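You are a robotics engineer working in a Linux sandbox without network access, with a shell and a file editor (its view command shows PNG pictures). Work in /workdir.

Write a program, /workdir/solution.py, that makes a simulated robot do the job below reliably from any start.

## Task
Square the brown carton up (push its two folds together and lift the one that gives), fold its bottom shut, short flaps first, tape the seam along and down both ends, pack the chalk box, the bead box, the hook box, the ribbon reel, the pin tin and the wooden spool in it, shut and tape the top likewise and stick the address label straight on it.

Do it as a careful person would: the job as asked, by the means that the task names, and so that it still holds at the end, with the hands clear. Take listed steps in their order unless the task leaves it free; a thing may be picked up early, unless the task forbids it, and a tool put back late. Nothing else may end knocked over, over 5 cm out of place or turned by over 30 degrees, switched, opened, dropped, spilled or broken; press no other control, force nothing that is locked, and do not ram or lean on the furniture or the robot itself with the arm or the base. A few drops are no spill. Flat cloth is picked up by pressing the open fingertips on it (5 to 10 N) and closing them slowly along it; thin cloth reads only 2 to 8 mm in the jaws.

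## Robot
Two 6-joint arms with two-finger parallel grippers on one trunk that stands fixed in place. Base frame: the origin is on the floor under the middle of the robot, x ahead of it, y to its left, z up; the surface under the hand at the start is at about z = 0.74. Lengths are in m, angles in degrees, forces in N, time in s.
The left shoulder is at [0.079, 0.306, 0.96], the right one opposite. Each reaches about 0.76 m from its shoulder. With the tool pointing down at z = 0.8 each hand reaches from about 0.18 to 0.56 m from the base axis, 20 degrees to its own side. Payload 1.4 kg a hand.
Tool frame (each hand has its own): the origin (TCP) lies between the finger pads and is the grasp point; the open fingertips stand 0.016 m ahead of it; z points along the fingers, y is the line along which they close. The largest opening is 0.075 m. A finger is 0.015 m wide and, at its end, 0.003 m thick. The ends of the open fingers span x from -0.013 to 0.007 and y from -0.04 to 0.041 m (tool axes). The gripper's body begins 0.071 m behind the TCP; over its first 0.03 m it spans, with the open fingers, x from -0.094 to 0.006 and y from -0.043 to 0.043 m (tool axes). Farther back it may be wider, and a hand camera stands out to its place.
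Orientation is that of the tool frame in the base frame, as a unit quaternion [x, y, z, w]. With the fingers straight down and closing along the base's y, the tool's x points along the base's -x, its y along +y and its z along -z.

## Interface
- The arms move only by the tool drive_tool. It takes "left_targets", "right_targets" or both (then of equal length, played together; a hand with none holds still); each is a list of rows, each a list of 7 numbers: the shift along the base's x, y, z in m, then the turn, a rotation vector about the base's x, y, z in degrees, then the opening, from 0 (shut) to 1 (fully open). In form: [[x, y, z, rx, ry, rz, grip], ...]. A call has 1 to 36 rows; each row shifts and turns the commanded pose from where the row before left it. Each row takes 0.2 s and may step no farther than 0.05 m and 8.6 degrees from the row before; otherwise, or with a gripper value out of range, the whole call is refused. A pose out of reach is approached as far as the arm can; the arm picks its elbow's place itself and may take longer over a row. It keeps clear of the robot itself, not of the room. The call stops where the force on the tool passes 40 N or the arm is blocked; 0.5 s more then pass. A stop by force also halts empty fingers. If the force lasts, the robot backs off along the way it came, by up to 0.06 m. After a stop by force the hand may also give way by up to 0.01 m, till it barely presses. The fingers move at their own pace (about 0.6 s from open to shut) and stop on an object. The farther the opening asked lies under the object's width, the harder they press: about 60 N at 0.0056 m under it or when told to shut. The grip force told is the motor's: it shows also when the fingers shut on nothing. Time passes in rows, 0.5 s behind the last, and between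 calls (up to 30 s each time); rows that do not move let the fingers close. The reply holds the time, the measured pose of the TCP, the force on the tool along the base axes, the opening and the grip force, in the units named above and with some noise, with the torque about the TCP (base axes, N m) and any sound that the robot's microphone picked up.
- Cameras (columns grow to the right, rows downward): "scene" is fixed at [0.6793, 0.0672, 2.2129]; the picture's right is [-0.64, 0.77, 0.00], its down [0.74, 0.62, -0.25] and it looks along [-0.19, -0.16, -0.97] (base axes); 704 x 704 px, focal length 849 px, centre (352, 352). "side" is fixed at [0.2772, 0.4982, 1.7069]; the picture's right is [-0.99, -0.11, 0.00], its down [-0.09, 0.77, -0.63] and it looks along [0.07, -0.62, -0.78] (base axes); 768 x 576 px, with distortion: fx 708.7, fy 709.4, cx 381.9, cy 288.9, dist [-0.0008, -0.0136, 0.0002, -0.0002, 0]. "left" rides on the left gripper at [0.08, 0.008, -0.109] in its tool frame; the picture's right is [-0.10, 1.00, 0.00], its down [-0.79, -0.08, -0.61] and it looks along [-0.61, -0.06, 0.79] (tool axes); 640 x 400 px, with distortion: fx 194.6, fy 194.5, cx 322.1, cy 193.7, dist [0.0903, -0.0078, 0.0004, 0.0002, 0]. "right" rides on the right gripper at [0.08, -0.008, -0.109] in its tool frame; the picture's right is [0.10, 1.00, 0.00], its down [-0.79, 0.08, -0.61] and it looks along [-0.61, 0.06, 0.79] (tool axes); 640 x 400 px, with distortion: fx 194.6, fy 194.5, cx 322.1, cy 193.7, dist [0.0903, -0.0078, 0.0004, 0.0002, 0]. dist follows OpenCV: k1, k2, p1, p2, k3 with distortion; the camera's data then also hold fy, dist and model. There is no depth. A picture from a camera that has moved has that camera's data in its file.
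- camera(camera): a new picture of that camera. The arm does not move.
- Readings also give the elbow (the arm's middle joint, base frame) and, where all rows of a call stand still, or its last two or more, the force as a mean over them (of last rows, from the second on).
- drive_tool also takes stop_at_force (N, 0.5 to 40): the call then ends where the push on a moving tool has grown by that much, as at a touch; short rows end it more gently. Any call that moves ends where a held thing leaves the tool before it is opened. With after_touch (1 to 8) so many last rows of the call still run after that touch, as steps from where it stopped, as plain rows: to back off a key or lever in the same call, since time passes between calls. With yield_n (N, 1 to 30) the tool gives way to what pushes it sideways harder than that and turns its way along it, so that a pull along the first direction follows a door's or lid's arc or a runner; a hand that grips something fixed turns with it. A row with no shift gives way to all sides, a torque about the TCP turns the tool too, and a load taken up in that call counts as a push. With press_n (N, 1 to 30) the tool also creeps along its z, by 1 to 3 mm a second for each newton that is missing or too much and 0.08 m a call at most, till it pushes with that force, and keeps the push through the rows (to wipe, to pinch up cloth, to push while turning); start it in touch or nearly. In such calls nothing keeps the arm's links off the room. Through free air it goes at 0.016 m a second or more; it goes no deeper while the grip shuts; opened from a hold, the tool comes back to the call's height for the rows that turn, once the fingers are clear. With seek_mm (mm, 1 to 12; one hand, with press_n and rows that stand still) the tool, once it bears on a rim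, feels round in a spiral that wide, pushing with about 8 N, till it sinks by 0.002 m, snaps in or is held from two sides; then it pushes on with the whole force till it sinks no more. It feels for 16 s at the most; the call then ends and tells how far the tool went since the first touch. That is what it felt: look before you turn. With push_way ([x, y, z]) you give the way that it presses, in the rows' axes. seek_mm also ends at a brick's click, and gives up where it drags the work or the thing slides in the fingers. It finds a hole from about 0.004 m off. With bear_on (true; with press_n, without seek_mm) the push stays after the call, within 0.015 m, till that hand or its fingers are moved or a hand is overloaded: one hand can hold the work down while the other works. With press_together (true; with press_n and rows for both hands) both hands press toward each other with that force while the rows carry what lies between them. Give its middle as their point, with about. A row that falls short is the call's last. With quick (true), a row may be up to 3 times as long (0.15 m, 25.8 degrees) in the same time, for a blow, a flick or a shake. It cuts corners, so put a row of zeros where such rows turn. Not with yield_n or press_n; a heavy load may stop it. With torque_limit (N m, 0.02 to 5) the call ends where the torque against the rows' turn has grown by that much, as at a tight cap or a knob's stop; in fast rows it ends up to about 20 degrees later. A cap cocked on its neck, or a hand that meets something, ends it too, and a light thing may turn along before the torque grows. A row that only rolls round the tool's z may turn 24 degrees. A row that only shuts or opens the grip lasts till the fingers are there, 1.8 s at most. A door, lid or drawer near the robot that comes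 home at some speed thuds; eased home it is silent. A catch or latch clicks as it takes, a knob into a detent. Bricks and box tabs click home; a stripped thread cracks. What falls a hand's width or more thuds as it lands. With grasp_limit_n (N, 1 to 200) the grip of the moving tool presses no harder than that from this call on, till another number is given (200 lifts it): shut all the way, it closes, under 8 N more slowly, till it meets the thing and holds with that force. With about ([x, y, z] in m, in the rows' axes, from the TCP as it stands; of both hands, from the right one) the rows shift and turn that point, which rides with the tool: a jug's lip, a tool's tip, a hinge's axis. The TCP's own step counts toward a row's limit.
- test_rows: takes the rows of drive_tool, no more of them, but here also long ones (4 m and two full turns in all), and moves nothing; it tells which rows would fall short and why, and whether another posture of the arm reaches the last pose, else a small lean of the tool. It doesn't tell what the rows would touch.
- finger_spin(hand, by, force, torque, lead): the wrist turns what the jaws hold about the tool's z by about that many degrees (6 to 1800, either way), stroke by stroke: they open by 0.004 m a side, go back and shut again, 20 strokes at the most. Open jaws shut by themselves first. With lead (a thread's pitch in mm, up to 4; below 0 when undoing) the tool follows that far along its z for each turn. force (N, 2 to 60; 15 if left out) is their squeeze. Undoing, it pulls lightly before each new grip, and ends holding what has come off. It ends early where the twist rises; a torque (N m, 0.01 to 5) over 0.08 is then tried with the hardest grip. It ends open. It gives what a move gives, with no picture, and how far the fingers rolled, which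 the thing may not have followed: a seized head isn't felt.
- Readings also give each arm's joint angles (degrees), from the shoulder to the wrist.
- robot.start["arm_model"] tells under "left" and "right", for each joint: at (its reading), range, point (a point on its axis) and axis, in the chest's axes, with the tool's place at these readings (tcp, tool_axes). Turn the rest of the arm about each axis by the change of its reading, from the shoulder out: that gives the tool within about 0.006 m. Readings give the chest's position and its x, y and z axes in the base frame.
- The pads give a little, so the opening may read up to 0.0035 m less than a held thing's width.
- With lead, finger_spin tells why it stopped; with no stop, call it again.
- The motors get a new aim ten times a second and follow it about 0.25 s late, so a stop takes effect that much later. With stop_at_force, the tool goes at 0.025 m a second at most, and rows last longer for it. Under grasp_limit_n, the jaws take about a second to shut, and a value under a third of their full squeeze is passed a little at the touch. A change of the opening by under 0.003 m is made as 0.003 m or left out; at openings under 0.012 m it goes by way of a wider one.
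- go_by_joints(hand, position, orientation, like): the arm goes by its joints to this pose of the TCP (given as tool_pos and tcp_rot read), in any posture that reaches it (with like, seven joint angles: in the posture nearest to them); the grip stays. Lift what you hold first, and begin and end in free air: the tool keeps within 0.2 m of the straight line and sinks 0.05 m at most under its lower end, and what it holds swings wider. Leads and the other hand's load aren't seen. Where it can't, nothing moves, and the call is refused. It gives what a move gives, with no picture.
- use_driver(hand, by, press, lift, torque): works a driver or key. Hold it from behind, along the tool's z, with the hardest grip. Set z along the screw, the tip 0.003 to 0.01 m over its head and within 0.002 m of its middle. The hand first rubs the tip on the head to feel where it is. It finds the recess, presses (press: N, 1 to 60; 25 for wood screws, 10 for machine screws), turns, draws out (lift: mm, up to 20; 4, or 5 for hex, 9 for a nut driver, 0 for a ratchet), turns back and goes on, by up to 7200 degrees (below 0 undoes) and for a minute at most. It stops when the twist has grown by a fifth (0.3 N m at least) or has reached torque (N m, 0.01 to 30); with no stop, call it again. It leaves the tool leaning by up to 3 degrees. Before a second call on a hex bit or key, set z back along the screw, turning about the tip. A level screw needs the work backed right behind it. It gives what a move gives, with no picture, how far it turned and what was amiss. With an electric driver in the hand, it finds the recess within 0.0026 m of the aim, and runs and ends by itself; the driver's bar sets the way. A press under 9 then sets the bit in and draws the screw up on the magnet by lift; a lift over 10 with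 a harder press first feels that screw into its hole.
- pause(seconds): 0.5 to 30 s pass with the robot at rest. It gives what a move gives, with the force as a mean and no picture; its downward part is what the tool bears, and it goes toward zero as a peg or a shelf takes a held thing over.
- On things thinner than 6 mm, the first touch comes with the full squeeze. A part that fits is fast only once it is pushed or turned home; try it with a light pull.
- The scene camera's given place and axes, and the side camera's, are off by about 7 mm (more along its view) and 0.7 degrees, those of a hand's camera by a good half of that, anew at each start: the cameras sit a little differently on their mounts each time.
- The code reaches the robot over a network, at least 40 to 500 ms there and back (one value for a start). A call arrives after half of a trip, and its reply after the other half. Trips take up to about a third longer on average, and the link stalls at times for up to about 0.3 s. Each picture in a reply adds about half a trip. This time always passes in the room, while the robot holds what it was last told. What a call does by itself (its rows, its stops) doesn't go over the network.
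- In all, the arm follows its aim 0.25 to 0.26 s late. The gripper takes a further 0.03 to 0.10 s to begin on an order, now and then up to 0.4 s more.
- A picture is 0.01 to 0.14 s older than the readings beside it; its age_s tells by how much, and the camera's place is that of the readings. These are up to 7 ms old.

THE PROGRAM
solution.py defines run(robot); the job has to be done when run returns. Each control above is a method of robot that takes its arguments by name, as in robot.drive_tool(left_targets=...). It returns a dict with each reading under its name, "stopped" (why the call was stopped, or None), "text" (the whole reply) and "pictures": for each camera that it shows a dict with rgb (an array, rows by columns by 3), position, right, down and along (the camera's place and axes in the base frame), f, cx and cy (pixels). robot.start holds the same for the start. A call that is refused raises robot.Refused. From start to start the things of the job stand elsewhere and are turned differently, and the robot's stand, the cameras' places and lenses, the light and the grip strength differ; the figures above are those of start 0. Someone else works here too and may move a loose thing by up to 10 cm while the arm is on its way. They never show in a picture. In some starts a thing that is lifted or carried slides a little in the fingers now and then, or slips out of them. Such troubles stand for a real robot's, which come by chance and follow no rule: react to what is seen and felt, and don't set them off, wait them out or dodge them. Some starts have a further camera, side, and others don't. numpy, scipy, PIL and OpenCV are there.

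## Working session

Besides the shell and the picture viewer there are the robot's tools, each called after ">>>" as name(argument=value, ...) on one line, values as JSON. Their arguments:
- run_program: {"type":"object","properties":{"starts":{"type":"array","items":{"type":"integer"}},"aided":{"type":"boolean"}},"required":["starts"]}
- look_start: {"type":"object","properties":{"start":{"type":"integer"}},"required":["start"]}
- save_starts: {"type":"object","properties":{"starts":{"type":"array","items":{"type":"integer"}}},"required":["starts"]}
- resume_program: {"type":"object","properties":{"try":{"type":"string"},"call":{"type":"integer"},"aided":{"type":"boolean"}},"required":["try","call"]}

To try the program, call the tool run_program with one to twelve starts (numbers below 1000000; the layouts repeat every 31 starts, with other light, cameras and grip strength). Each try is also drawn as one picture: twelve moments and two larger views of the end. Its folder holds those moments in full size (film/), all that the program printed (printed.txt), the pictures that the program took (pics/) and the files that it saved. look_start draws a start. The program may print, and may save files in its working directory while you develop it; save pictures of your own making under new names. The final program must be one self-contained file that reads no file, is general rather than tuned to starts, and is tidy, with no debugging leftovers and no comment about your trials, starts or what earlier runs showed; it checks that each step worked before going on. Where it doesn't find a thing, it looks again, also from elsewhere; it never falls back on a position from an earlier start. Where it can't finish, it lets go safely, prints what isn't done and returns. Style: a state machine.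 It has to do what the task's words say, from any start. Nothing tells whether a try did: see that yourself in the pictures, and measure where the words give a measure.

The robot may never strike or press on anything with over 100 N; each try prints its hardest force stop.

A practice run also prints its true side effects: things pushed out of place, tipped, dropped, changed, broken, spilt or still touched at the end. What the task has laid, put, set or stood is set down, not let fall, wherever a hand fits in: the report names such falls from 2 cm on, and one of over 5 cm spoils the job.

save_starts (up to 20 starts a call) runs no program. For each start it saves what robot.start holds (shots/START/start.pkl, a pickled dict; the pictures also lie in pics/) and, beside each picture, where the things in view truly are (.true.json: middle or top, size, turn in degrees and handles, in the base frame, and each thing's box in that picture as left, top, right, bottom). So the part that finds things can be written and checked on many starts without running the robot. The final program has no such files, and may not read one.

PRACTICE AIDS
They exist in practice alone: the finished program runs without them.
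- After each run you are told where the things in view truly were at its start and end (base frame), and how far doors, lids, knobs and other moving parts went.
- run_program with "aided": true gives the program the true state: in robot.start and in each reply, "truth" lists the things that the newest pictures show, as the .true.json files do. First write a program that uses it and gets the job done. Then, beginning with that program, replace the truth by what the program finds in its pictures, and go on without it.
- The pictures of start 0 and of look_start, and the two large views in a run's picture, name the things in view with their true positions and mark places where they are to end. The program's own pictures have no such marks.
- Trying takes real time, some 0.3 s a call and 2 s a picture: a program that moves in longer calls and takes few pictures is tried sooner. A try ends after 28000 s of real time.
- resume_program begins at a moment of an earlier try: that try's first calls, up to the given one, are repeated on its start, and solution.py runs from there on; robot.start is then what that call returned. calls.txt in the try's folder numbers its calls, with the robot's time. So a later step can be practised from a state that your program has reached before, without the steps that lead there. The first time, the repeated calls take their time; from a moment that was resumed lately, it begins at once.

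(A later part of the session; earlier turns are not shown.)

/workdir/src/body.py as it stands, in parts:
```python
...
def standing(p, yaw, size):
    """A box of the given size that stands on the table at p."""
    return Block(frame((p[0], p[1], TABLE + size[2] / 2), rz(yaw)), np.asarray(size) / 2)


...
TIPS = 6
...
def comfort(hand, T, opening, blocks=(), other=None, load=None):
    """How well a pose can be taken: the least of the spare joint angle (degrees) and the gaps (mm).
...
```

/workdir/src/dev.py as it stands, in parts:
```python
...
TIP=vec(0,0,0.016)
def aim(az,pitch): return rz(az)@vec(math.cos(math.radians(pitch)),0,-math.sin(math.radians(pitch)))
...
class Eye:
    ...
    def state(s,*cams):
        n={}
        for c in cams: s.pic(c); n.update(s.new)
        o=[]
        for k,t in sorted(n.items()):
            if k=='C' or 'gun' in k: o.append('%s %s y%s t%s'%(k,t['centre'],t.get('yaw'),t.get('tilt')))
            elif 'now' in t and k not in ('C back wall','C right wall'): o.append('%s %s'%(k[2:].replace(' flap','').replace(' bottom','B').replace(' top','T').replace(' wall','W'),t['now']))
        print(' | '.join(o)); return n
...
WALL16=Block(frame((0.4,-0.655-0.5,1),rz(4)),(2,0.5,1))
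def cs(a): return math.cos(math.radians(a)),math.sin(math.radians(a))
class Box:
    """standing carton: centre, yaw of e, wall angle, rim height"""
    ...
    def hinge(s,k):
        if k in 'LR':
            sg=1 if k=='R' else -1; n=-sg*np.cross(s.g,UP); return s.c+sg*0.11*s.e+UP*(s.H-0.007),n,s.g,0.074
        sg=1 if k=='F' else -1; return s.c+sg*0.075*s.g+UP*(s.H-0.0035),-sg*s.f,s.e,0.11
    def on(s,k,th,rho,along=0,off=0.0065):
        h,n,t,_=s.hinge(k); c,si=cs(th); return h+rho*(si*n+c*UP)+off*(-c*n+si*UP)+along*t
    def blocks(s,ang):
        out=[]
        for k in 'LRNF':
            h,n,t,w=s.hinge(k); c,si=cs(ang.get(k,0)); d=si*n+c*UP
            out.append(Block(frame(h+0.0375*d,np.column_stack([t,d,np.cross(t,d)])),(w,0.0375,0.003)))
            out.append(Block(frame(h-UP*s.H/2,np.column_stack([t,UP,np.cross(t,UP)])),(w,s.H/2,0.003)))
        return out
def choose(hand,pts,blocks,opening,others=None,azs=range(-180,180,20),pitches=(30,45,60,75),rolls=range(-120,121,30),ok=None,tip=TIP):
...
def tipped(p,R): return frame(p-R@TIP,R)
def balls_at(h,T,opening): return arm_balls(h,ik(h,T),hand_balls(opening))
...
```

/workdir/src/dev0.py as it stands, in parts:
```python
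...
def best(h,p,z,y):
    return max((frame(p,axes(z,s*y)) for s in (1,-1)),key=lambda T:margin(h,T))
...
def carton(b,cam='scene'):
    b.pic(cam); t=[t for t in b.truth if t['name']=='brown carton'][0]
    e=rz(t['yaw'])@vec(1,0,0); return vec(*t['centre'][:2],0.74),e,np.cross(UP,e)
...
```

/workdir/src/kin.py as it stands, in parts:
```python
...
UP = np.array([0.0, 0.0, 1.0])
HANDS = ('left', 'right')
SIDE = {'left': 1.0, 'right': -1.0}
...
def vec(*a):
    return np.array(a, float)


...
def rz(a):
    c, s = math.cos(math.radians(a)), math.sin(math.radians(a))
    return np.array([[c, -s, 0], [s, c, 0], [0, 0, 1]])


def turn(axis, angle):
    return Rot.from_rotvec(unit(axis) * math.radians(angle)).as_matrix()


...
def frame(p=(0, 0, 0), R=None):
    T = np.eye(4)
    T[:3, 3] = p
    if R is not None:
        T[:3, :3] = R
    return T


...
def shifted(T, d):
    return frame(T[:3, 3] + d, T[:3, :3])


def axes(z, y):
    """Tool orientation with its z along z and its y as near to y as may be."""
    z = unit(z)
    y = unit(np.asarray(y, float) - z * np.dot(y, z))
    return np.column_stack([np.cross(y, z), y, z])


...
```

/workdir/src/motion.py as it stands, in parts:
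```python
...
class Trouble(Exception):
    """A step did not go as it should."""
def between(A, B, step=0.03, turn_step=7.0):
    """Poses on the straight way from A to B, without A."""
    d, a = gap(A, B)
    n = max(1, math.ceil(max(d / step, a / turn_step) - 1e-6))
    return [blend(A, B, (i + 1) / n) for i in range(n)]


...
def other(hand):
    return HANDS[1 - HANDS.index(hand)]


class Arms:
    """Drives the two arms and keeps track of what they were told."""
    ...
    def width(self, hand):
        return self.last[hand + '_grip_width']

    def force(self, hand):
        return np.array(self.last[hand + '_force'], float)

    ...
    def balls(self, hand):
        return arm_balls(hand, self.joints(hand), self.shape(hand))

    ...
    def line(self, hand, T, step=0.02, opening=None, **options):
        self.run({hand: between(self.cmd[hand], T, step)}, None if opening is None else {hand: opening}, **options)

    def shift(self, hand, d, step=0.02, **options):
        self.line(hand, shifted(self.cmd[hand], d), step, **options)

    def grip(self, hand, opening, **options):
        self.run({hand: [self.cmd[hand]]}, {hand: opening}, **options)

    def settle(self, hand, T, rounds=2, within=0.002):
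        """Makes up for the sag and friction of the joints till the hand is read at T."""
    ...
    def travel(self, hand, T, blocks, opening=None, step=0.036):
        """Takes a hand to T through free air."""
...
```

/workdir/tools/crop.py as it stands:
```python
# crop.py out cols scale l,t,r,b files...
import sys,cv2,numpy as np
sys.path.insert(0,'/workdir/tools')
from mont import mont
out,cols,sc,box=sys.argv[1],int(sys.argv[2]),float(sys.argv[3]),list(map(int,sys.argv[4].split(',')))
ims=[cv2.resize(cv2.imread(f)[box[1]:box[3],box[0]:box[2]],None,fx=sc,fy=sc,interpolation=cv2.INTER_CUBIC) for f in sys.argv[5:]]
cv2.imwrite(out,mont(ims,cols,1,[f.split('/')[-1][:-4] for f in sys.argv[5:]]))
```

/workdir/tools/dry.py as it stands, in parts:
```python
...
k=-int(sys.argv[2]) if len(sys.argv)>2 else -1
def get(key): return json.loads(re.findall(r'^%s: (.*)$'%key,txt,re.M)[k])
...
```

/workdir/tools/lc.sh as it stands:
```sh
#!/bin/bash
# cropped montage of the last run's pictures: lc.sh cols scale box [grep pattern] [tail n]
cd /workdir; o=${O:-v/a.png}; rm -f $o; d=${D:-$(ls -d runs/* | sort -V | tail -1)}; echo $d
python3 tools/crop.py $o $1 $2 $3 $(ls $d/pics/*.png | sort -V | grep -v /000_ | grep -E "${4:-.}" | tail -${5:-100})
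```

View /workdir/v/a.png

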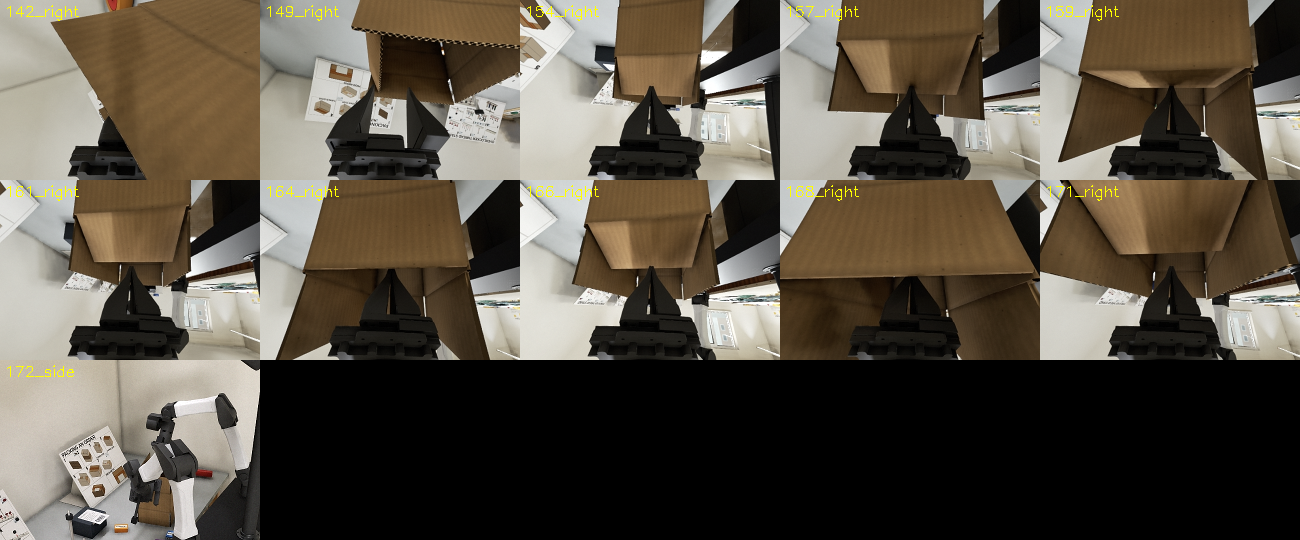

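```bash
cd /workdir
tail -1 runs/044_start16/calls.txt
cat > solution.py <<'E'
import sys; sys.path.insert(0,'/workdir/src')
from dev import *
def run(robot):
    a=Arms(robot); eye=Eye(robot)
    table=[standing((0.4,0.25),0,(0.5,0.5,0.08)),WALL16]
    def box():
        t=eye.t.get('C',dict(yaw=-74,centre=(0.345,-0.152,0))); yaw=t['yaw']; return Box(vec(*t['centre'])+0.0767*rz(yaw)@vec(0,1,0),yaw,90,0.179)
    B=box(); solid=[standing(B.c,B.yaw,(0.235,0.16,0.255))]
    def R(az,p): return axes(aim(az,p),aim(az+90,0))
    AZ={'left':B.yaw,'right':95}; K={'left':'L','right':'R'}
    def at(h,x,z,p):
        hg,n,_,_=B.hinge(K[h]); return tipped(hg+x*n+z*UP,R(AZ[h],p))
    def go(h,*pts,step=0.006):
        path=[a.cmd[h]]
        for p in pts: path+=between(path[-1],at(h,*p),step)
        a.run({h:path[1:]})
    def st(tag,h):
        print(tag,np.round(a.force(h),1),end=' '); k=eye.state(h)
        if abs(k.get('C left wall',{}).get('now',90)-90)>25: raise Trouble('skew')
    go('right',(-0.03,0.07,50),(-0.03,-0.012,45),(-0.003,-0.012,45),step=0.015)
    h='left'; a.grip(h,0); go(h,(-0.02,0.0,35),(-0.02,0.062,35),step=0.015); st('ready',h)
    go(h,(0.035,0.058,38),(0.055,0.04,42)); st('b',h)
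    go(h,(0.065,0.015,46),(0.055,-0.017,50)); st('112',h)
    go(h,(0.03,0.07,42),(-0.06,0.07,40),step=0.015); st('up',h)
    go('right',(-0.04,-0.012,45)); B=box()
    h='right'; hg,n,t,_=B.hinge('N'); ax=np.cross(UP,n)
    G=frame(hg+0.06*UP-0.002*n+0.03*t,R(B.yaw+180,60)); pre=shifted(G,-0.05*G[:3,2])
    a.travel(h,pre,solid+table,0.04); a.line(h,G); a.settle(h,G); a.grip(h,0,grasp_limit_n=40)
    def arc(th,lift): R=turn(ax,th); return frame(hg+R@(G[:3,3]-hg)+lift*UP,R@G[:3,:3])
    a.line(h,arc(0,0.004)); st('lift',h)
    for t0,t1 in ((0,15),(15,30),(30,45)):
        a.run({h:[arc(x,0.004) for x in np.arange(t0+5,t1+1,5)]}); st(t1,h)
    eye.state('side')
E
python3 tools/dry.py 044 1
```

```text
132 216.8 s cameraTraceback (most recent call last):
  File "/workdir/tools/dry.py", line 40, in <module>
    f=Fake(); runpy.run_path('/workdir/solution.py')['run'](f); print('DRY ok',f.n,'calls',round(f.t),'s',file=sys.stderr)
              ~~~~~~~~~~~~~~~~~~~~~~~~~~~~~~~~~~~~~~~~~~~~~^^^
  File "/workdir/solution.py", line 20, in run
    go('right',(-0.03,0.07,50),(-0.03,-0.012,45),(-0.003,-0.012,45),step=0.015)
    ~~^^^^^^^^^^^^^^^^^^^^^^^^^^^^^^^^^^^^^^^^^^^^^^^^^^^^^^^^^^^^^^^^^^^^^^^^^
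  File "/workdir/solution.py", line 16, in go
    a.run({h:path[1:]})
    ~~~~~^^^^^^^^^^^^^^
  File "/workdir/src/motion.py", line 92, in run
    stop = self.play(paths, openings, **options)
  File "/workdir/src/motion.py", line 79, in play
    self.last = self.robot.drive_tool(**rows, **options)
                ~~~~~~~~~~~~~~~~~~~~~^^^^^^^^^^^^^^^^^^^
  File "/workdir/tools/dry.py", line 32, in drive_tool
    m=margin(h,s.T[h]); assert m>0,('margin',s.n,h,m,ik(h,s.T[h]))
                               ^^^
AssertionError: ('margin', 1, 'right', -4.23534494750551, array([  -4.69609404,   32.1989168 ,   62.80397803,   92.23534495,
         38.73586068, -101.70618639]))
```

```bash
cd /workdir && python3 - <<'E'
s=open('solution.py').read()
s=s.replace("'right':95}","'right':60}").replace("R(B.yaw+180,60)","R(B.yaw+180,75)")
open('solution.py','w').write(s)
E
python3 tools/dry.py 044 1 2>&1 | tail -4
```

```text
    m=margin(h,s.T[h]); assert m>0,('margin',s.n,h,m,ik(h,s.T[h]))
                               ^^^
AssertionError: ('margin', 12, 'right', -0.28779188440559267, array([ 21.34127441,  21.21825347,  79.03781808,  88.28779188,
        15.86126514, -84.53128938]))
```

```bash
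cd /workdir && python3 - <<'E'
s=open('solution.py').read()
s=s[:s.index("    h='right'; hg,n,t,_=B.hinge('N')")]
s+='''    th=[-15,15,45,75,95]; rho=0.06
    bl=[B.blocks(dict(L=max(t,60),R=max(t,60),N=max(t,0),F=max(t,0))) for t in th]
    RL=R(B.yaw,48)
    def pl(t): return tipped(B.on('F',t,rho,-0.015),RL)
    oth=[balls_at('left',pl(t),0) for t in th]
    RR=choose('right',[B.on('N',t,rho,0.015) for t in th],bl,0,oth,azs=range(10,111,15),pitches=(35,42,50),rolls=(-30,0,30))
    def P(t): return {'left':pl(t),'right':tipped(B.on('N',t,rho,0.015),RR)}
    solid=[standing(B.c,B.yaw,(0.235,0.16,0.255))]
    for h in ('right','left'):
        T=P(-22)[h]; a.travel(h,T,solid+table,0); a.settle(h,T)
    at=-22
    for to in (15,35,60,85,100):
        ts=np.linspace(at,to,abs(to-at)//5+1)[1:]; at=to
        a.run({h:[P(t)[h] for t in ts] for h in HANDS}); print(np.round(a.force('right'),1),end=' '); st(to,'left')
    eye.state('side')
'''
open('solution.py','w').write(s)
E
python3 tools/dry.py 044 1 2>&1 | tail -4
```

```text
                 ~~~~~~~~^^^^^^^^^^^^^^^^^^^
  File "/workdir/src/motion.py", line 176, in travel
    raise Trouble('a pose is out of the reach of the %s arm' % hand)
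motion.Trouble: a pose is out of the reach of the left arm
```

>>> resume_program(try="044_start16", call=132, aided=true)

```text
start 16: the program crashed; ended at 234 s after 8 calls; force stops 1, the hardest at 46 N; side effects: np carton right is still touched; np carton left bottom is still touched; picture: runs/045_start16/film.png
truly, at the start (base frame, m): brown carton middle [0.431, -0.122, 0.742], turned -86.0 degrees; chalk box middle [0.266, 0.022, 0.752], turned -166.0 degrees; brown carton inside top [0.387, -0.125, 0.818], turned -86.0 degrees; bead box middle [0.279, 0.111, 0.757], turned 15.0 degrees; hook box middle [0.496, 0.079, 0.75], turned 34.0 degrees; ribbon reel middle [0.31, 0.235, 0.754], turned 18.0 degrees; pin tin middle [0.382, 0.17, 0.753], turned -86.0 degrees; wooden spool middle [0.418, 0.228, 0.76], turned -174.0 degrees; address label middle [0.594, 0.14, 0.815], turned -86.0 degrees; brown carton left bottom flap middle [0.344, -0.093, 0.748], turned to 0.0 degrees (shut 90.0, open 0.0); brown carton front bottom flap middle [0.343, -0.128, 0.742], turned to 0.0 degrees (shut 90.0, open 0.0); spool rod middle [0.377, 0.305, 0.794], turned -86.0 degrees; brown carton left wall middle [0.429, -0.087, 0.748], turned to 2.0 degrees (shut 90.0, open 0.0); brown carton back bottom flap middle [0.353, -0.278, 0.751], turned to 0.0 degrees (shut 90.0, open 0.0); cone holder middle [0.284, 0.294, 0.757], turned -86.0 degrees; spool rod middle [0.418, 0.308, 0.794], turned -86.0 degrees
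truly, at the end (base frame, m): brown carton middle [0.356, -0.186, 0.866], turned -67.0 degrees; chalk box middle [0.266, 0.022, 0.752], turned -166.0 degrees; brown carton inside top [0.427, -0.157, 0.911], turned -67.0 degrees; bead box middle [0.279, 0.111, 0.757], turned 15.0 degrees; hook box middle [0.496, 0.079, 0.75], turned 34.0 degrees; ribbon reel middle [0.31, 0.235, 0.754], turned 18.0 degrees; pin tin middle [0.382, 0.17, 0.753], turned -86.0 degrees; wooden spool middle [0.418, 0.228, 0.76], turned -174.0 degrees; address label middle [0.594, 0.14, 0.815], turned -86.0 degrees; brown carton right wall middle [0.471, -0.263, 0.866], turned to 87.2 degrees (shut 90.0, open 0.0); brown carton left bottom flap middle [0.388, -0.065, 0.95], turned to 12.9 degrees (shut 90.0, open 0.0); brown carton right bottom flap middle [0.459, -0.23, 0.928], turned to 67.5 degrees (shut 90.0, open 0.0); brown carton left wall middle [0.386, -0.057, 0.866], turned to 87.2 degrees (shut 90.0, open 0.0); brown carton right top flap middle [0.471, -0.264, 0.782], turned to 0.0 degrees (shut 90.0, open 0.0); brown carton left top flap middle [0.386, -0.057, 0.782], turned to -0.0 degrees (shut 90.0, open 0.0); brown carton back bottom flap middle [0.501, -0.134, 0.955], turned to -0.0 degrees (shut 90.0, open 0.0)
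truly, parts that move: brown carton left bottom flap turns from 90 (shut) to 0 (open) degrees: 0 at the start, 0 to 12.9 on the way, 12.9 at the end; brown carton front bottom flap turns from 90 (shut) to 0 (open) degrees: 0 at the start, 0 to 1.1 on the way, 1.1 at the end; brown carton left wall turns from 90 (shut) to 0 (open) degrees: 2 at the start, 2 to 88.3 on the way, 87.2 at the end; brown carton back bottom flap turns from 90 (shut) to 0 (open) degrees: 0 at the start, 0 to 2 on the way, -0 at the end; brown carton right bottom flap turns from 90 (shut) to 0 (open) degrees: 52.6 at the start, 26.7 to 121.3 on the way, 67.5 at the end; brown carton right wall turns from 90 (shut) to 0 (open) degrees: 88.3 at the start, 87.2 to 88.3 on the way, 87.2 at the end; brown carton back wall turns from 90 (shut) to 0 (open) degrees: 91.7 at the start, 91.7 to 92.8 on the way, 92.5 at the end; brown carton right top flap turns from 90 (shut) to 0 (open) degrees: 0 at the start, 0 to 0 on the way, 0 at the end
ready [ 1.3 -0.3 -0.3] C [0.342, -0.141, 0.866] y-75.0 t90 | backB 0.7 | frontB 1.1 | leftB 0.4 | leftW 87.5 | rightB 67.5 | rightT 0.0
b [-4.6 11.3  2.4] C [0.352, -0.172, 0.873] y-70.0 t90 | backB 0.3 | frontB 1.1 | leftB 5.4 | leftT -0.0 | leftW 87.3 | rightB 67.5 | rightT 0.0
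Traceback (most recent call last):
  File "solution.py", line 23, in run
    go(h,(0.065,0.015,46),(0.055,-0.017,50)); st('112',h)
    ~~^^^^^^^^^^^^^^^^^^^^^^^^^^^^^^^^^^^^^^
  File "solution.py", line 16, in go
    a.run({h:path[1:]})
    ~~~~~^^^^^^^^^^^^^^
  File "/workdir/src/motion.py", line 94, in run
    raise Trouble(stop)
motion.Trouble: stopped in row 11 (left hand): the force on the tool passed its limit at 46 N (the readings are from after the stop); the commanded pose is now the measured one
```

```bash
cd /workdir && tools/lc.sh 5 0.5 60,0,580,360 'left|side'
```

```text
runs/045_start16
```

View /workdir/v/a.png

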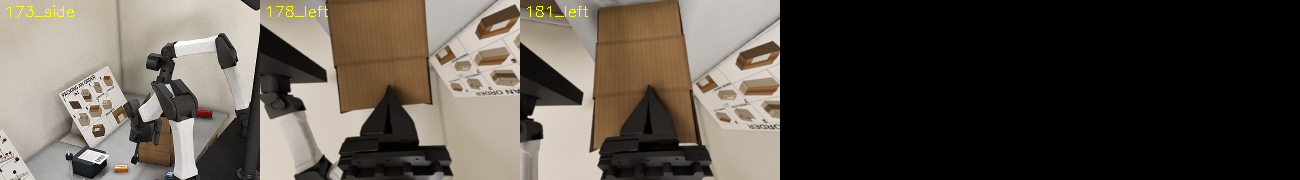

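```bash
cd /workdir
cat >> src/dev.py <<'E'
def RZ(az,p): return axes(aim(az,p),aim(az+90,0))
TABLE16=[standing((0.4,0.27),0,(0.5,0.5,0.08)),WALL16]
def boxof(eye,default,H=0.179):
    t=eye.t.get('C',dict(yaw=default[2],centre=(default[0],default[1],0))); yaw=t['yaw']; return Box(vec(*t['centre'])+0.0767*rz(yaw)@vec(0,1,0),yaw,90,H)
def solid(B): return [standing(B.c,B.yaw,(0.235,0.16,B.H+0.076))]+TABLE16
def bend(a,B,k,deg,ang,h='right',alongs=(-0.02,0,0.02),lift=0.008):
    hg,n,t,_=B.hinge(k); ax=np.cross(UP,n); best=(-999,)
    def arc(G,th,l): R=turn(ax,th); return frame(hg+R@(G[:3,3]-hg)+l*UP,R@G[:3,:3])
    bl=[b for i,b in enumerate(B.blocks(ang)) if i//2!='LRNF'.index(k)]+TABLE16
    for al in alongs:
        for lean in range(-50,51,10):
            for sg in (1,-1):
                G=frame(hg+0.063*UP-0.002*n+al*t,axes(turn(n,lean)@-UP,sg*n))
                E=arc(G,deg,lift)
                m=min(comfort(h,T,0.04,bl,a.balls(other(h))) for T in (shifted(G,-0.045*G[:3,2]),G,E,shifted(E,-0.03*E[:3,2]+0.02*UP)))
                if m>best[0]: best=(m,G,(al,lean,sg))
    m,G,w=best; print('bend',k,round(m),w,file=__import__('sys').stderr)
    a.travel(h,shifted(G,-0.045*G[:3,2]),solid(B),0.04); a.line(h,G); a.settle(h,G); a.grip(h,0,grasp_limit_n=40); G=a.cmd[h]
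    a.run({h:[arc(G,0,lift/2)]+[arc(G,x,lift) for x in np.arange(0,deg+1,5)]+[arc(G,x,lift/2) for x in np.arange(deg,deg*0.55,-5)]+[arc(G,deg*0.53,0)]})
    a.grip(h,0.03); a.shift(h,-0.04*a.cmd[h][:3,2]+0.005*UP)
E
cat > solution.py <<'E'
import sys; sys.path.insert(0,'/workdir/src')
from dev import *
def run(robot):
    a=Arms(robot); eye=Eye(robot); D=(0.345,-0.152,-74)
    B=boxof(eye,D)
    a.shift('right',0.05*UP-0.03*aim(90,0))
    bend(a,B,'L',50,dict(R=65)); eye.state('right'); B=boxof(eye,D)
    AZ={'left':B.yaw,'right':60}; K={'left':'L','right':'R'}
    def at(h,x,z,p):
        hg,n,_,_=B.hinge(K[h]); return tipped(hg+x*n+z*UP,RZ(AZ[h],p))
    def go(h,*pts,step=0.006):
        path=[a.cmd[h]]
        for p in pts: path+=between(path[-1],at(h,*p),step)
        a.run({h:path[1:]})
    def st(tag,h):
        print(tag,np.round(a.force(h),1),end=' '); k=eye.state(h)
    a.travel('right',at('right',-0.035,-0.012,45),solid(B),0); go('right',(-0.003,-0.012,45))
    h='left'; a.grip(h,0); go(h,(-0.03,0.0,35),(-0.02,0.062,38),step=0.015)
    go(h,(0.035,0.06,38),(0.055,0.04,42),(0.065,0.015,46),(0.055,-0.017,50)); st('112',h)
    go(h,(0.03,0.07,42),(-0.06,0.07,40),step=0.015); st('up',h)
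    go('right',(-0.04,-0.012,45)); B=boxof(eye,D)
    th=[-15,15,45,75,95]; rho=0.06
    bl=[B.blocks(dict(L=max(t,60),R=max(t,60),N=max(t,0),F=max(t,0))) for t in th]
    RL=choose('left',[B.on('N',t,rho,-0.05) for t in th],bl,0,azs=range(-100,-30,15),pitches=(35,42,50),rolls=(-30,0,30))
    def pl(t): return tipped(B.on('N',t,rho,-0.05),RL)
    oth=[balls_at('left',pl(t),0) for t in th]
    RR=choose('right',[B.on('F',t,rho,-0.04) for t in th],bl,0,oth,azs=range(30,121,15),pitches=(35,42,50,60),rolls=(-30,0,30))
    def P(t): return {'left':pl(t),'right':tipped(B.on('F',t,rho,-0.04),RR)}
    for h in ('right','left'):
        T=P(-22)[h]; a.travel(h,T,solid(B),0); a.settle(h,T)
    at=-22
    for to in (15,35,60,85,100):
        ts=np.linspace(at,to,abs(to-at)//5+1)[1:]; at=to
        a.run({h:[P(t)[h] for t in ts] for h in HANDS}); print(np.round(a.force('right'),1),end=' '); st(to,'left')
    eye.state('side')
E
python3 tools/dry.py 044 1 2>&1 | tail -8
```

```text
DRY: call 1 tight 6
bend L 10 (0.02, 30, -1)
DRY: call 2 tight 8
left 55 ((-55, 50, 30),)
right 2 ((90, 42, 30),)
DRY: call 15 tight 8
DRY ok 21 calls 54 s
```

>>> resume_program(try="044_start16", call=132, aided=true)

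```text
start 16: the program crashed; ended at 279 s after 29 calls; force stops 1, the hardest at 40 N; side effects: np carton back bottom is still touched; picture: runs/046_start16/film.png
truly, at the start (base frame, m): brown carton middle [0.431, -0.122, 0.742], turned -86.0 degrees; chalk box middle [0.266, 0.022, 0.752], turned -166.0 degrees; brown carton inside top [0.387, -0.125, 0.818], turned -86.0 degrees; bead box middle [0.279, 0.111, 0.757], turned 15.0 degrees; hook box middle [0.496, 0.079, 0.75], turned 34.0 degrees; ribbon reel middle [0.31, 0.235, 0.754], turned 18.0 degrees; pin tin middle [0.382, 0.17, 0.753], turned -86.0 degrees; wooden spool middle [0.418, 0.228, 0.76], turned -174.0 degrees; address label middle [0.594, 0.14, 0.815], turned -86.0 degrees; brown carton left bottom flap middle [0.344, -0.093, 0.748], turned to 0.0 degrees (shut 90.0, open 0.0); brown carton front bottom flap middle [0.343, -0.128, 0.742], turned to 0.0 degrees (shut 90.0, open 0.0); spool rod middle [0.377, 0.305, 0.794], turned -86.0 degrees; brown carton left wall middle [0.429, -0.087, 0.748], turned to 2.0 degrees (shut 90.0, open 0.0); brown carton back bottom flap middle [0.353, -0.278, 0.751], turned to 0.0 degrees (shut 90.0, open 0.0); cone holder middle [0.284, 0.294, 0.757], turned -86.0 degrees; spool rod middle [0.418, 0.308, 0.794], turned -86.0 degrees
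truly, at the end (base frame, m): brown carton middle [0.379, -0.143, 0.866], turned -87.0 degrees; chalk box middle [0.266, 0.022, 0.752], turned -166.0 degrees; bead box middle [0.279, 0.111, 0.757], turned 15.0 degrees; hook box middle [0.496, 0.079, 0.75], turned 34.0 degrees; ribbon reel middle [0.31, 0.235, 0.754], turned 18.0 degrees; pin tin middle [0.382, 0.17, 0.753], turned -86.0 degrees; wooden spool middle [0.418, 0.228, 0.76], turned -174.0 degrees; address label middle [0.594, 0.14, 0.815], turned -86.0 degrees; brown carton front bottom flap middle [0.381, -0.143, 0.955], turned to 2.3 degrees (shut 90.0, open 0.0); brown carton back bottom flap middle [0.529, -0.135, 0.955], turned to 4.8 degrees (shut 90.0, open 0.0); brown carton left bottom flap middle [0.452, -0.06, 0.933], turned to 58.7 degrees (shut 90.0, open 0.0); brown carton back wall middle [0.532, -0.135, 0.866], turned to 90.0 degrees (shut 90.0, open 0.0); brown carton left wall middle [0.45, -0.027, 0.866], turned to 90.0 degrees (shut 90.0, open 0.0); brown carton right bottom flap middle [0.459, -0.216, 0.928], turned to 67.3 degrees (shut 90.0, open 0.0); brown carton front top flap middle [0.377, -0.143, 0.778], turned to -2.2 degrees (shut 90.0, open 0.0); brown carton left top flap middle [0.45, -0.027, 0.781], turned to -0.0 degrees (shut 90.0, open 0.0)
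truly, parts that move: brown carton left bottom flap turns from 90 (shut) to 0 (open) degrees: 0 at the start, -1.3 to 112.4 on the way, 58.7 at the end; brown carton front bottom flap turns from 90 (shut) to 0 (open) degrees: 0 at the start, 0 to 6 on the way, 2.3 at the end; brown carton left wall turns from 90 (shut) to 0 (open) degrees: 2 at the start, 2 to 90.3 on the way, 90 at the end; brown carton back bottom flap turns from 90 (shut) to 0 (open) degrees: 0 at the start, 0 to 5.8 on the way, 4.8 at the end; brown carton right bottom flap turns from 90 (shut) to 0 (open) degrees: 67.5 at the start, 67.3 to 67.5 on the way, 67.3 at the end; brown carton right wall turns from 90 (shut) to 0 (open) degrees: 87.5 at the start, 87.4 to 89.5 on the way, 89.5 at the end; brown carton left top flap turns from 90 (shut) to 0 (open) degrees: -0 at the start, -0 to -0 on the way, -0 at the end; brown carton back wall turns from 90 (shut) to 0 (open) degrees: 92.5 at the start, 89.7 to 92.6 on the way, 90 at the end
bend L 10 (0.02, 30, -1)
C [0.356, -0.161, 0.866] y-71.0 t90 | backB 0.5 | frontB 1.0 | leftB 20.4 | leftT -0.0 | leftW 87.4 | rightB 67.4
112 [ 0.8 -0.1  2.4] C [0.357, -0.158, 0.867] y-71.0 t90 | backB 0.5 | frontB 0.4 | leftB 112.4 | leftW 87.4 | rightB 67.4
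up [ 0.5 -1.1  1.4] C [0.356, -0.156, 0.866] y-71.0 t90 | frontB 0.4 | leftB 58.8 | leftW 87.4 | rightB 67.4 | rightT 0.0
left 54 ((-55, 50, 30),)
right 2 ((90, 42, 30),)
[9.1 1.3 1.3] 15 [-7.3  2.4  1.9] C [0.351, -0.156, 0.866] y-78.0 t90 | backB 5.8 | frontB 4.3 | leftB 58.7 | leftW 89.5 | rightB 67.4
[12.8  3.2  5.2] 35 [-14.2  -1.8   9.1] C [0.353, -0.156, 0.866] y-80.0 t90 | backB 5.3 | frontB 5.1 | frontT -1.6 | leftB 58.8 | leftW 89.8 | rightB 67.4
[19.   5.1 11.2] 60 [-20.5   1.3  21.9] C [0.363, -0.154, 0.866] y-81.0 t90 | backB 4.6 | frontB 6.0 | frontT -8.7 | leftB 58.9 | leftW 90.3 | rightB 67.4
Traceback (most recent call last):
  File "solution.py", line 34, in run
    a.run({h:[P(t)[h] for t in ts] for h in HANDS}); print(np.round(a.force('right'),1),end=' '); st(to,'left')
    ~~~~~^^^^^^^^^^^^^^^^^^^^^^^^^^^^^^^^^^^^^^^^^^
  File "/workdir/src/motion.py", line 94, in run
    raise Trouble(stop)
motion.Trouble: stopped in row 5 (left hand): the force on the tool passed its limit at 40 N (the readings are from after the stop); the commanded pose is now the measured one
```

```bash
cd /workdir && tools/lc.sh 5 0.5 60,0,580,360 'left|side|right' 9
```

```text
runs/046_start16
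```

View /workdir/v/a.png

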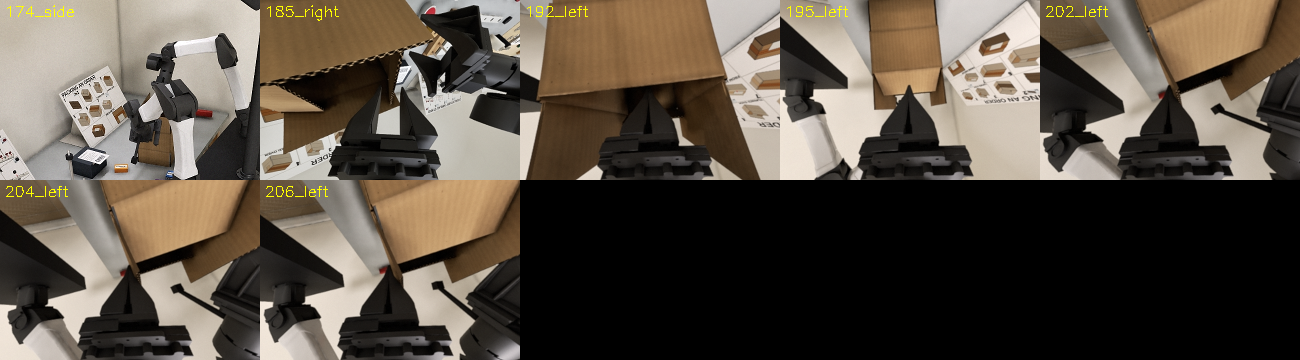

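```bash
cd /workdir
sed -n 133,156p runs/046_start16/calls.txt | tr '\n' ';'
cat > solution.py <<'E'
import sys; sys.path.insert(0,'/workdir/src')
from dev import *
def run(robot):
    a=Arms(robot); eye=Eye(robot); D=(0.356,-0.156,-71)
    B=boxof(eye,D); h='right'
    a.shift('left',vec(-0.05,0.1,0))
    hg,n,t,_=B.hinge('R'); Rm=RZ(B.yaw+90,85)
    def at(x,z,w): return frame(hg+(x-w/2-0.002)*n+z*UP-0.025*B.f-Rm@TIP,Rm)
    def go(*pts,w=0.075,step=0.006):
        path=[a.cmd[h]]
        for p in pts: path+=between(path[-1],at(*p,w),step)
        a.run({h:path[1:]},{h:w})
    def st(tag): print(tag,np.round(a.force(h),1),a.width(h),end=' '); eye.state(h)
    a.travel(h,at(0.05,0.09,0.075),solid(B),0.075); a.settle(h,at(0.05,0.09,0.075)); st('ready')
    go((0.052,0.0)); st(0)
    go((0.052,-0.02)); st(-20)
    go((0.052,-0.035),w=0.058); st(-35)
    go((0.038,-0.042),w=0.042); st(-42)
    a.grip(h,0.042,grasp_limit_n=12)
    go((0.02,-0.042),w=0.024); st('24')
    go((0.01,-0.042),w=0.014); st('14')
    go((0.04,-0.03),w=0.055); go((0.05,0.0),(0.05,0.09)); st('up')
E
python3 tools/dry.py 046 9 2>&1 | tail -8
```

```text
133 218.2 s pause;134 219.6 s drive_tool;135 225.0 s drive_tool;136 226.4 s drive_tool;137 227.4 s drive_tool;138 229.3 s drive_tool;139 233.7 s drive_tool;140 234.9 s drive_tool;141 236.4 s drive_tool;142 236.6 s camera;143 242.1 s drive_tool;144 244.1 s drive_tool;145 245.9 s drive_tool;146 248.2 s drive_tool;147 254.2 s drive_tool;148 254.5 s camera;149 258.0 s drive_tool;150 258.2 s camera;151 260.5 s drive_tool;152 265.5 s drive_tool;153 266.5 s drive_tool;154 270.9 s drive_tool;155 273.1 s drive_tool;156 273.4 s camera;    f=Fake(); runpy.run_path('/workdir/solution.py')['run'](f); print('DRY ok',f.n,'calls',round(f.t),'s',file=sys.stderr)
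              ~~~~~~~~~~~~~~~~~~~~~~~~~~~~~~~~~~~~~~~~~~~~~^^^
  File "/workdir/solution.py", line 14, in run
    a.travel(h,at(0.05,0.09,0.075),solid(B),0.075); a.settle(h,at(0.05,0.09,0.075)); st('ready')
    ~~~~~~~~^^^^^^^^^^^^^^^^^^^^^^^^^^^^^^^^^^^^^^
  File "/workdir/src/motion.py", line 176, in travel
    raise Trouble('a pose is out of the reach of the %s arm' % hand)
motion.Trouble: a pose is out of the reach of the right arm
```

```bash
cd /workdir && sed -i 's/Rm=RZ(B.yaw+90,85)/Rm=RZ(B.yaw+90,78)/; s/0\.05,0\.09/0.05,0.06/g' solution.py && python3 tools/dry.py 046 8 2>&1 | tail -4
```

```text
DRY ok 11 calls 22 s
```

```bash
cd /workdir && sed -i 's/0.075),solid(B),0.075)/0.075),B.blocks(dict(L=59,R=67))+TABLE16,0.075)/' solution.py && python3 tools/dry.py 046 8 2>&1 | tail -4
```

```text
DRY ok 11 calls 22 s
```

>>> resume_program(try="046_start16", call=151, aided=true)

```text
start 16: the program ran to its end; ended at 289 s after 20 calls; force stops 0; side effects: none; picture: runs/047_start16/film.png
truly, at the start (base frame, m): brown carton middle [0.431, -0.122, 0.742], turned -86.0 degrees; chalk box middle [0.266, 0.022, 0.752], turned -166.0 degrees; brown carton inside top [0.387, -0.125, 0.818], turned -86.0 degrees; bead box middle [0.279, 0.111, 0.757], turned 15.0 degrees; hook box middle [0.496, 0.079, 0.75], turned 34.0 degrees; ribbon reel middle [0.31, 0.235, 0.754], turned 18.0 degrees; pin tin middle [0.382, 0.17, 0.753], turned -86.0 degrees; wooden spool middle [0.418, 0.228, 0.76], turned -174.0 degrees; address label middle [0.594, 0.14, 0.815], turned -86.0 degrees; brown carton left bottom flap middle [0.344, -0.093, 0.748], turned to 0.0 degrees (shut 90.0, open 0.0); brown carton front bottom flap middle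 [0.343, -0.128, 0.742], turned to 0.0 degrees (shut 90.0, open 0.0); spool rod middle [0.377, 0.305, 0.794], turned -86.0 degrees; brown carton left wall middle [0.429, -0.087, 0.748], turned to 2.0 degrees (shut 90.0, open 0.0); brown carton back bottom flap middle [0.353, -0.278, 0.751], turned to 0.0 degrees (shut 90.0, open 0.0); cone holder middle [0.284, 0.294, 0.757], turned -86.0 degrees; spool rod middle [0.418, 0.308, 0.794], turned -86.0 degrees
truly, at the end (base frame, m): brown carton middle [0.351, -0.173, 0.866], turned -64.0 degrees; chalk box middle [0.266, 0.022, 0.752], turned -166.0 degrees; brown carton inside top [0.421, -0.14, 0.911], turned -64.0 degrees; bead box middle [0.279, 0.111, 0.757], turned 15.0 degrees; hook box middle [0.496, 0.079, 0.75], turned 34.0 degrees; ribbon reel middle [0.31, 0.235, 0.754], turned 18.0 degrees; pin tin middle [0.382, 0.17, 0.753], turned -86.0 degrees; wooden spool middle [0.418, 0.228, 0.76], turned -174.0 degrees; address label middle [0.594, 0.14, 0.815], turned -86.0 degrees; brown carton right bottom flap middle [0.456, -0.21, 0.903], turned to 106.1 degrees (shut 90.0, open 0.0); brown carton front bottom flap middle [0.352, -0.173, 0.955], turned to 0.4 degrees (shut 90.0, open 0.0); brown carton right wall middle [0.47, -0.244, 0.866], turned to 87.3 degrees (shut 90.0, open 0.0); brown carton back bottom flap middle [0.493, -0.113, 0.955], turned to 0.5 degrees (shut 90.0, open 0.0); brown carton left bottom flap middle [0.387, -0.072, 0.933], turned to 58.6 degrees (shut 90.0, open 0.0); brown carton back wall middle [0.493, -0.113, 0.866], turned to 92.7 degrees (shut 90.0, open 0.0); brown carton right top flap middle [0.47, -0.244, 0.782], turned to 0.0 degrees (shut 90.0, open 0.0)
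truly, parts that move: brown carton left bottom flap turns from 90 (shut) to 0 (open) degrees: 0 at the start, -1.3 to 112.4 on the way, 58.6 at the end; brown carton front bottom flap turns from 90 (shut) to 0 (open) degrees: 0 at the start, 0 to 1.1 on the way, 0.4 at the end; brown carton left wall turns from 90 (shut) to 0 (open) degrees: 2 at the start, 2 to 87.5 on the way, 87.4 at the end; brown carton back bottom flap turns from 90 (shut) to 0 (open) degrees: 0 at the start, 0 to 0.7 on the way, 0.5 at the end; brown carton right bottom flap turns from 90 (shut) to 0 (open) degrees: 67.5 at the start, 67.4 to 167.7 on the way, 106.1 at the end; brown carton right wall turns from 90 (shut) to 0 (open) degrees: 87.5 at the start, 87.2 to 87.5 on the way, 87.3 at the end; brown carton left top flap turns from 90 (shut) to 0 (open) degrees: -0 at the start, -0 to -0 on the way, -0 at the end; brown carton back wall turns from 90 (shut) to 0 (open) degrees: 92.5 at the start, 92.5 to 92.8 on the way, 92.7 at the end
ready [0.8 1.  0.1] 0.0749 C [0.356, -0.156, 0.866] y-71.0 t90 | backB 0.5 | frontB 0.4 | leftB 58.7 | rightB 67.4 | rightT 0.0
0 [0.1 0.2 1.9] 0.0749 C [0.356, -0.156, 0.866] y-71.0 t90 | backB 0.5 | frontB 0.4 | leftB 58.7 | rightB 91.7 | rightT 0.0
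-20 [-0.4  0.4  3.2] 0.0749 C [0.356, -0.156, 0.866] y-71.0 t90 | backB 0.5 | frontB 0.4 | frontT 1.1 | rightB 111.8 | rightT 0.0
-35 [0. 0. 3.] 0.0581 C [0.357, -0.162, 0.866] y-71.0 t90 | backB 0.5 | frontB 0.4 | frontT 1.0 | rightB 123.2 | rightT 0.0
-42 [-3.2 -0.3  3.6] 0.042 C [0.353, -0.158, 0.866] y-69.0 t90 | backB 0.5 | frontB 0.4 | frontT 0.9 | rightB 138.3 | rightT 0.0
24 [ 2.3 -0.1  3.3] 0.0259 C [0.35, -0.16, 0.866] y-67.0 t90 | backB 0.5 | frontB 0.4 | frontT 0.9 | rightB 156.0 | rightT 0.0
14 [3.3 0.6 1.9] 0.0132 C [0.35, -0.161, 0.866] y-66.0 t90 | backB 0.5 | frontB 0.4 | frontT 0.9 | rightB 167.5 | rightT 0.0
up [-1.  -0.8 -1.6] 0.0749 C [0.351, -0.173, 0.866] y-64.0 t90 | backB 0.5 | frontB 0.4 | leftB 58.6 | rightB 106.1 | rightT 0.0
```

```bash
cd /workdir && tools/lc.sh 4 0.55 60,0,580,360 'right' 8
```

```text
runs/047_start16
```

View /workdir/v/a.png

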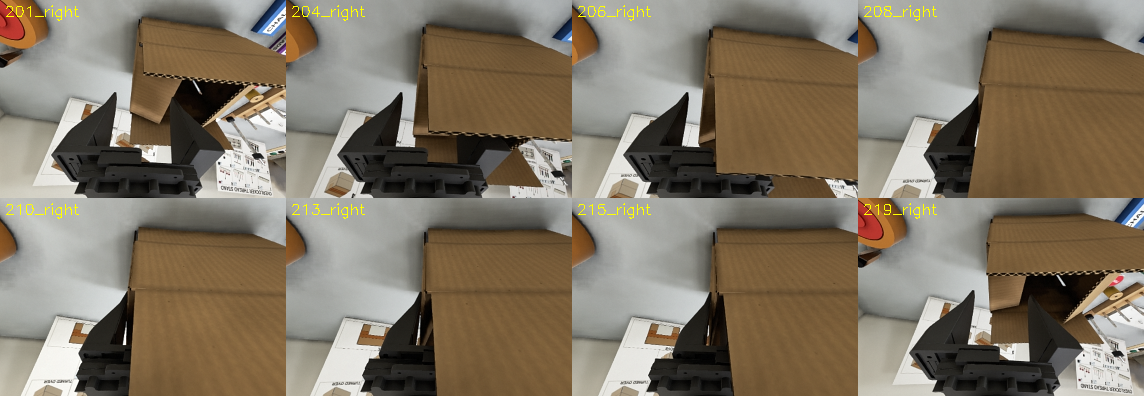

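```bash
cd /workdir
tail -1 runs/047_start16/calls.txt
cat >> src/dev.py <<'E'
def squeeze(a,B,k,w1,ang,h='right'):
    hg,n,t,_=B.hinge(k); Rm=RZ(B.yaw+90,78)
    def at(x,z,w): return frame(hg+(x-w/2-0.002)*n+z*UP-0.025*B.f-Rm@TIP,Rm)
    def go(*pts,w=0.075,step=0.006):
        path=[a.cmd[h]]
        for p in pts: path+=between(path[-1],at(*p,w),step)
        a.run({h:path[1:]},{h:w})
    a.travel(h,at(0.05,0.06,0.075),B.blocks(ang)+TABLE16,0.075); a.settle(h,at(0.05,0.06,0.075))
    go((0.052,-0.02)); go((0.052,-0.035),w=0.058); go((0.038,-0.042),w=0.042); go((w1-0.004,-0.042),w=w1)
    go((0.04,-0.025),w=0.055); go((0.05,0.0),(0.05,0.06))
def sidebend(a,B,k,deg,ang,h='left',lift=0.004,report=None):
    hg,n,t,_=B.hinge(k); ax=np.cross(UP,n); s=B.e*SIDE[h]; best=(-999,)
    def arc(G,th,l): R=turn(ax,th); return frame(hg+R@(G[:3,3]-hg)+l*UP,R@G[:3,:3])
    bl=[b for i,b in enumerate(B.blocks(ang)) if i!=2*'LRNF'.index(k)]+TABLE16
    for p in range(-10,61,10):
        for sg in (1,-1):
            G=frame(hg+0.06*UP-0.002*n-0.098*s,axes(s*cs(p)[0]-UP*cs(p)[1],sg*n))
            m=min(comfort(h,T,0.02,bl,a.balls(other(h))) for T in (shifted(G,-0.045*G[:3,2]),G,arc(G,deg/2,lift),arc(G,deg,lift)))
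            if m>best[0]: best=(m,G,(p,sg))
    m,G,w=best; print('sidebend',k,round(m),w,file=__import__('sys').stderr)
    a.travel(h,shifted(G,-0.045*G[:3,2]),solid(B),0.04); a.line(h,G); a.settle(h,G); a.grip(h,0,grasp_limit_n=60); G=a.cmd[h]
    if report: report()
    a.run({h:[arc(G,0,lift/2)]+[arc(G,x,lift) for x in np.arange(0,deg+1,5)]})
    if report: report()
    a.run({h:[arc(G,x,lift/2) for x in np.arange(deg,deg*0.55,-5)]+[arc(G,deg*0.53,0)]})
    a.grip(h,0.025); a.shift(h,-0.045*a.cmd[h][:3,2])
E
cat > solution.py <<'E'
import sys; sys.path.insert(0,'/workdir/src')
from dev import *
def run(robot):
    a=Arms(robot); eye=Eye(robot); D=(0.351,-0.173,-64)
    B=boxof(eye,D)
    squeeze(a,B,'L',0.034,dict(L=59,R=106)); eye.state('right'); B=boxof(eye,D)
    a.travel('right',frame(vec(0.36,-0.40,1.0),RZ(40,60)),B.blocks(dict(L=90,R=106))+TABLE16)
    def rep(): print(np.round(a.force('left'),1),end=' '); eye.state('left')
    sidebend(a,B,'F',80,dict(L=90,R=106),report=rep); eye.state('left'); B=boxof(eye,D)
    sidebend(a,B,'N',80,dict(L=90,R=106,F=42),report=rep); eye.state('left','side')
E
python3 tools/dry.py 047 1 2>&1 | tail -5
```

```text
171 288.6 s camera
sidebend F 9 (20, -1)
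sidebend N 18 (20, 1)
DRY ok 22 calls 53 s
```

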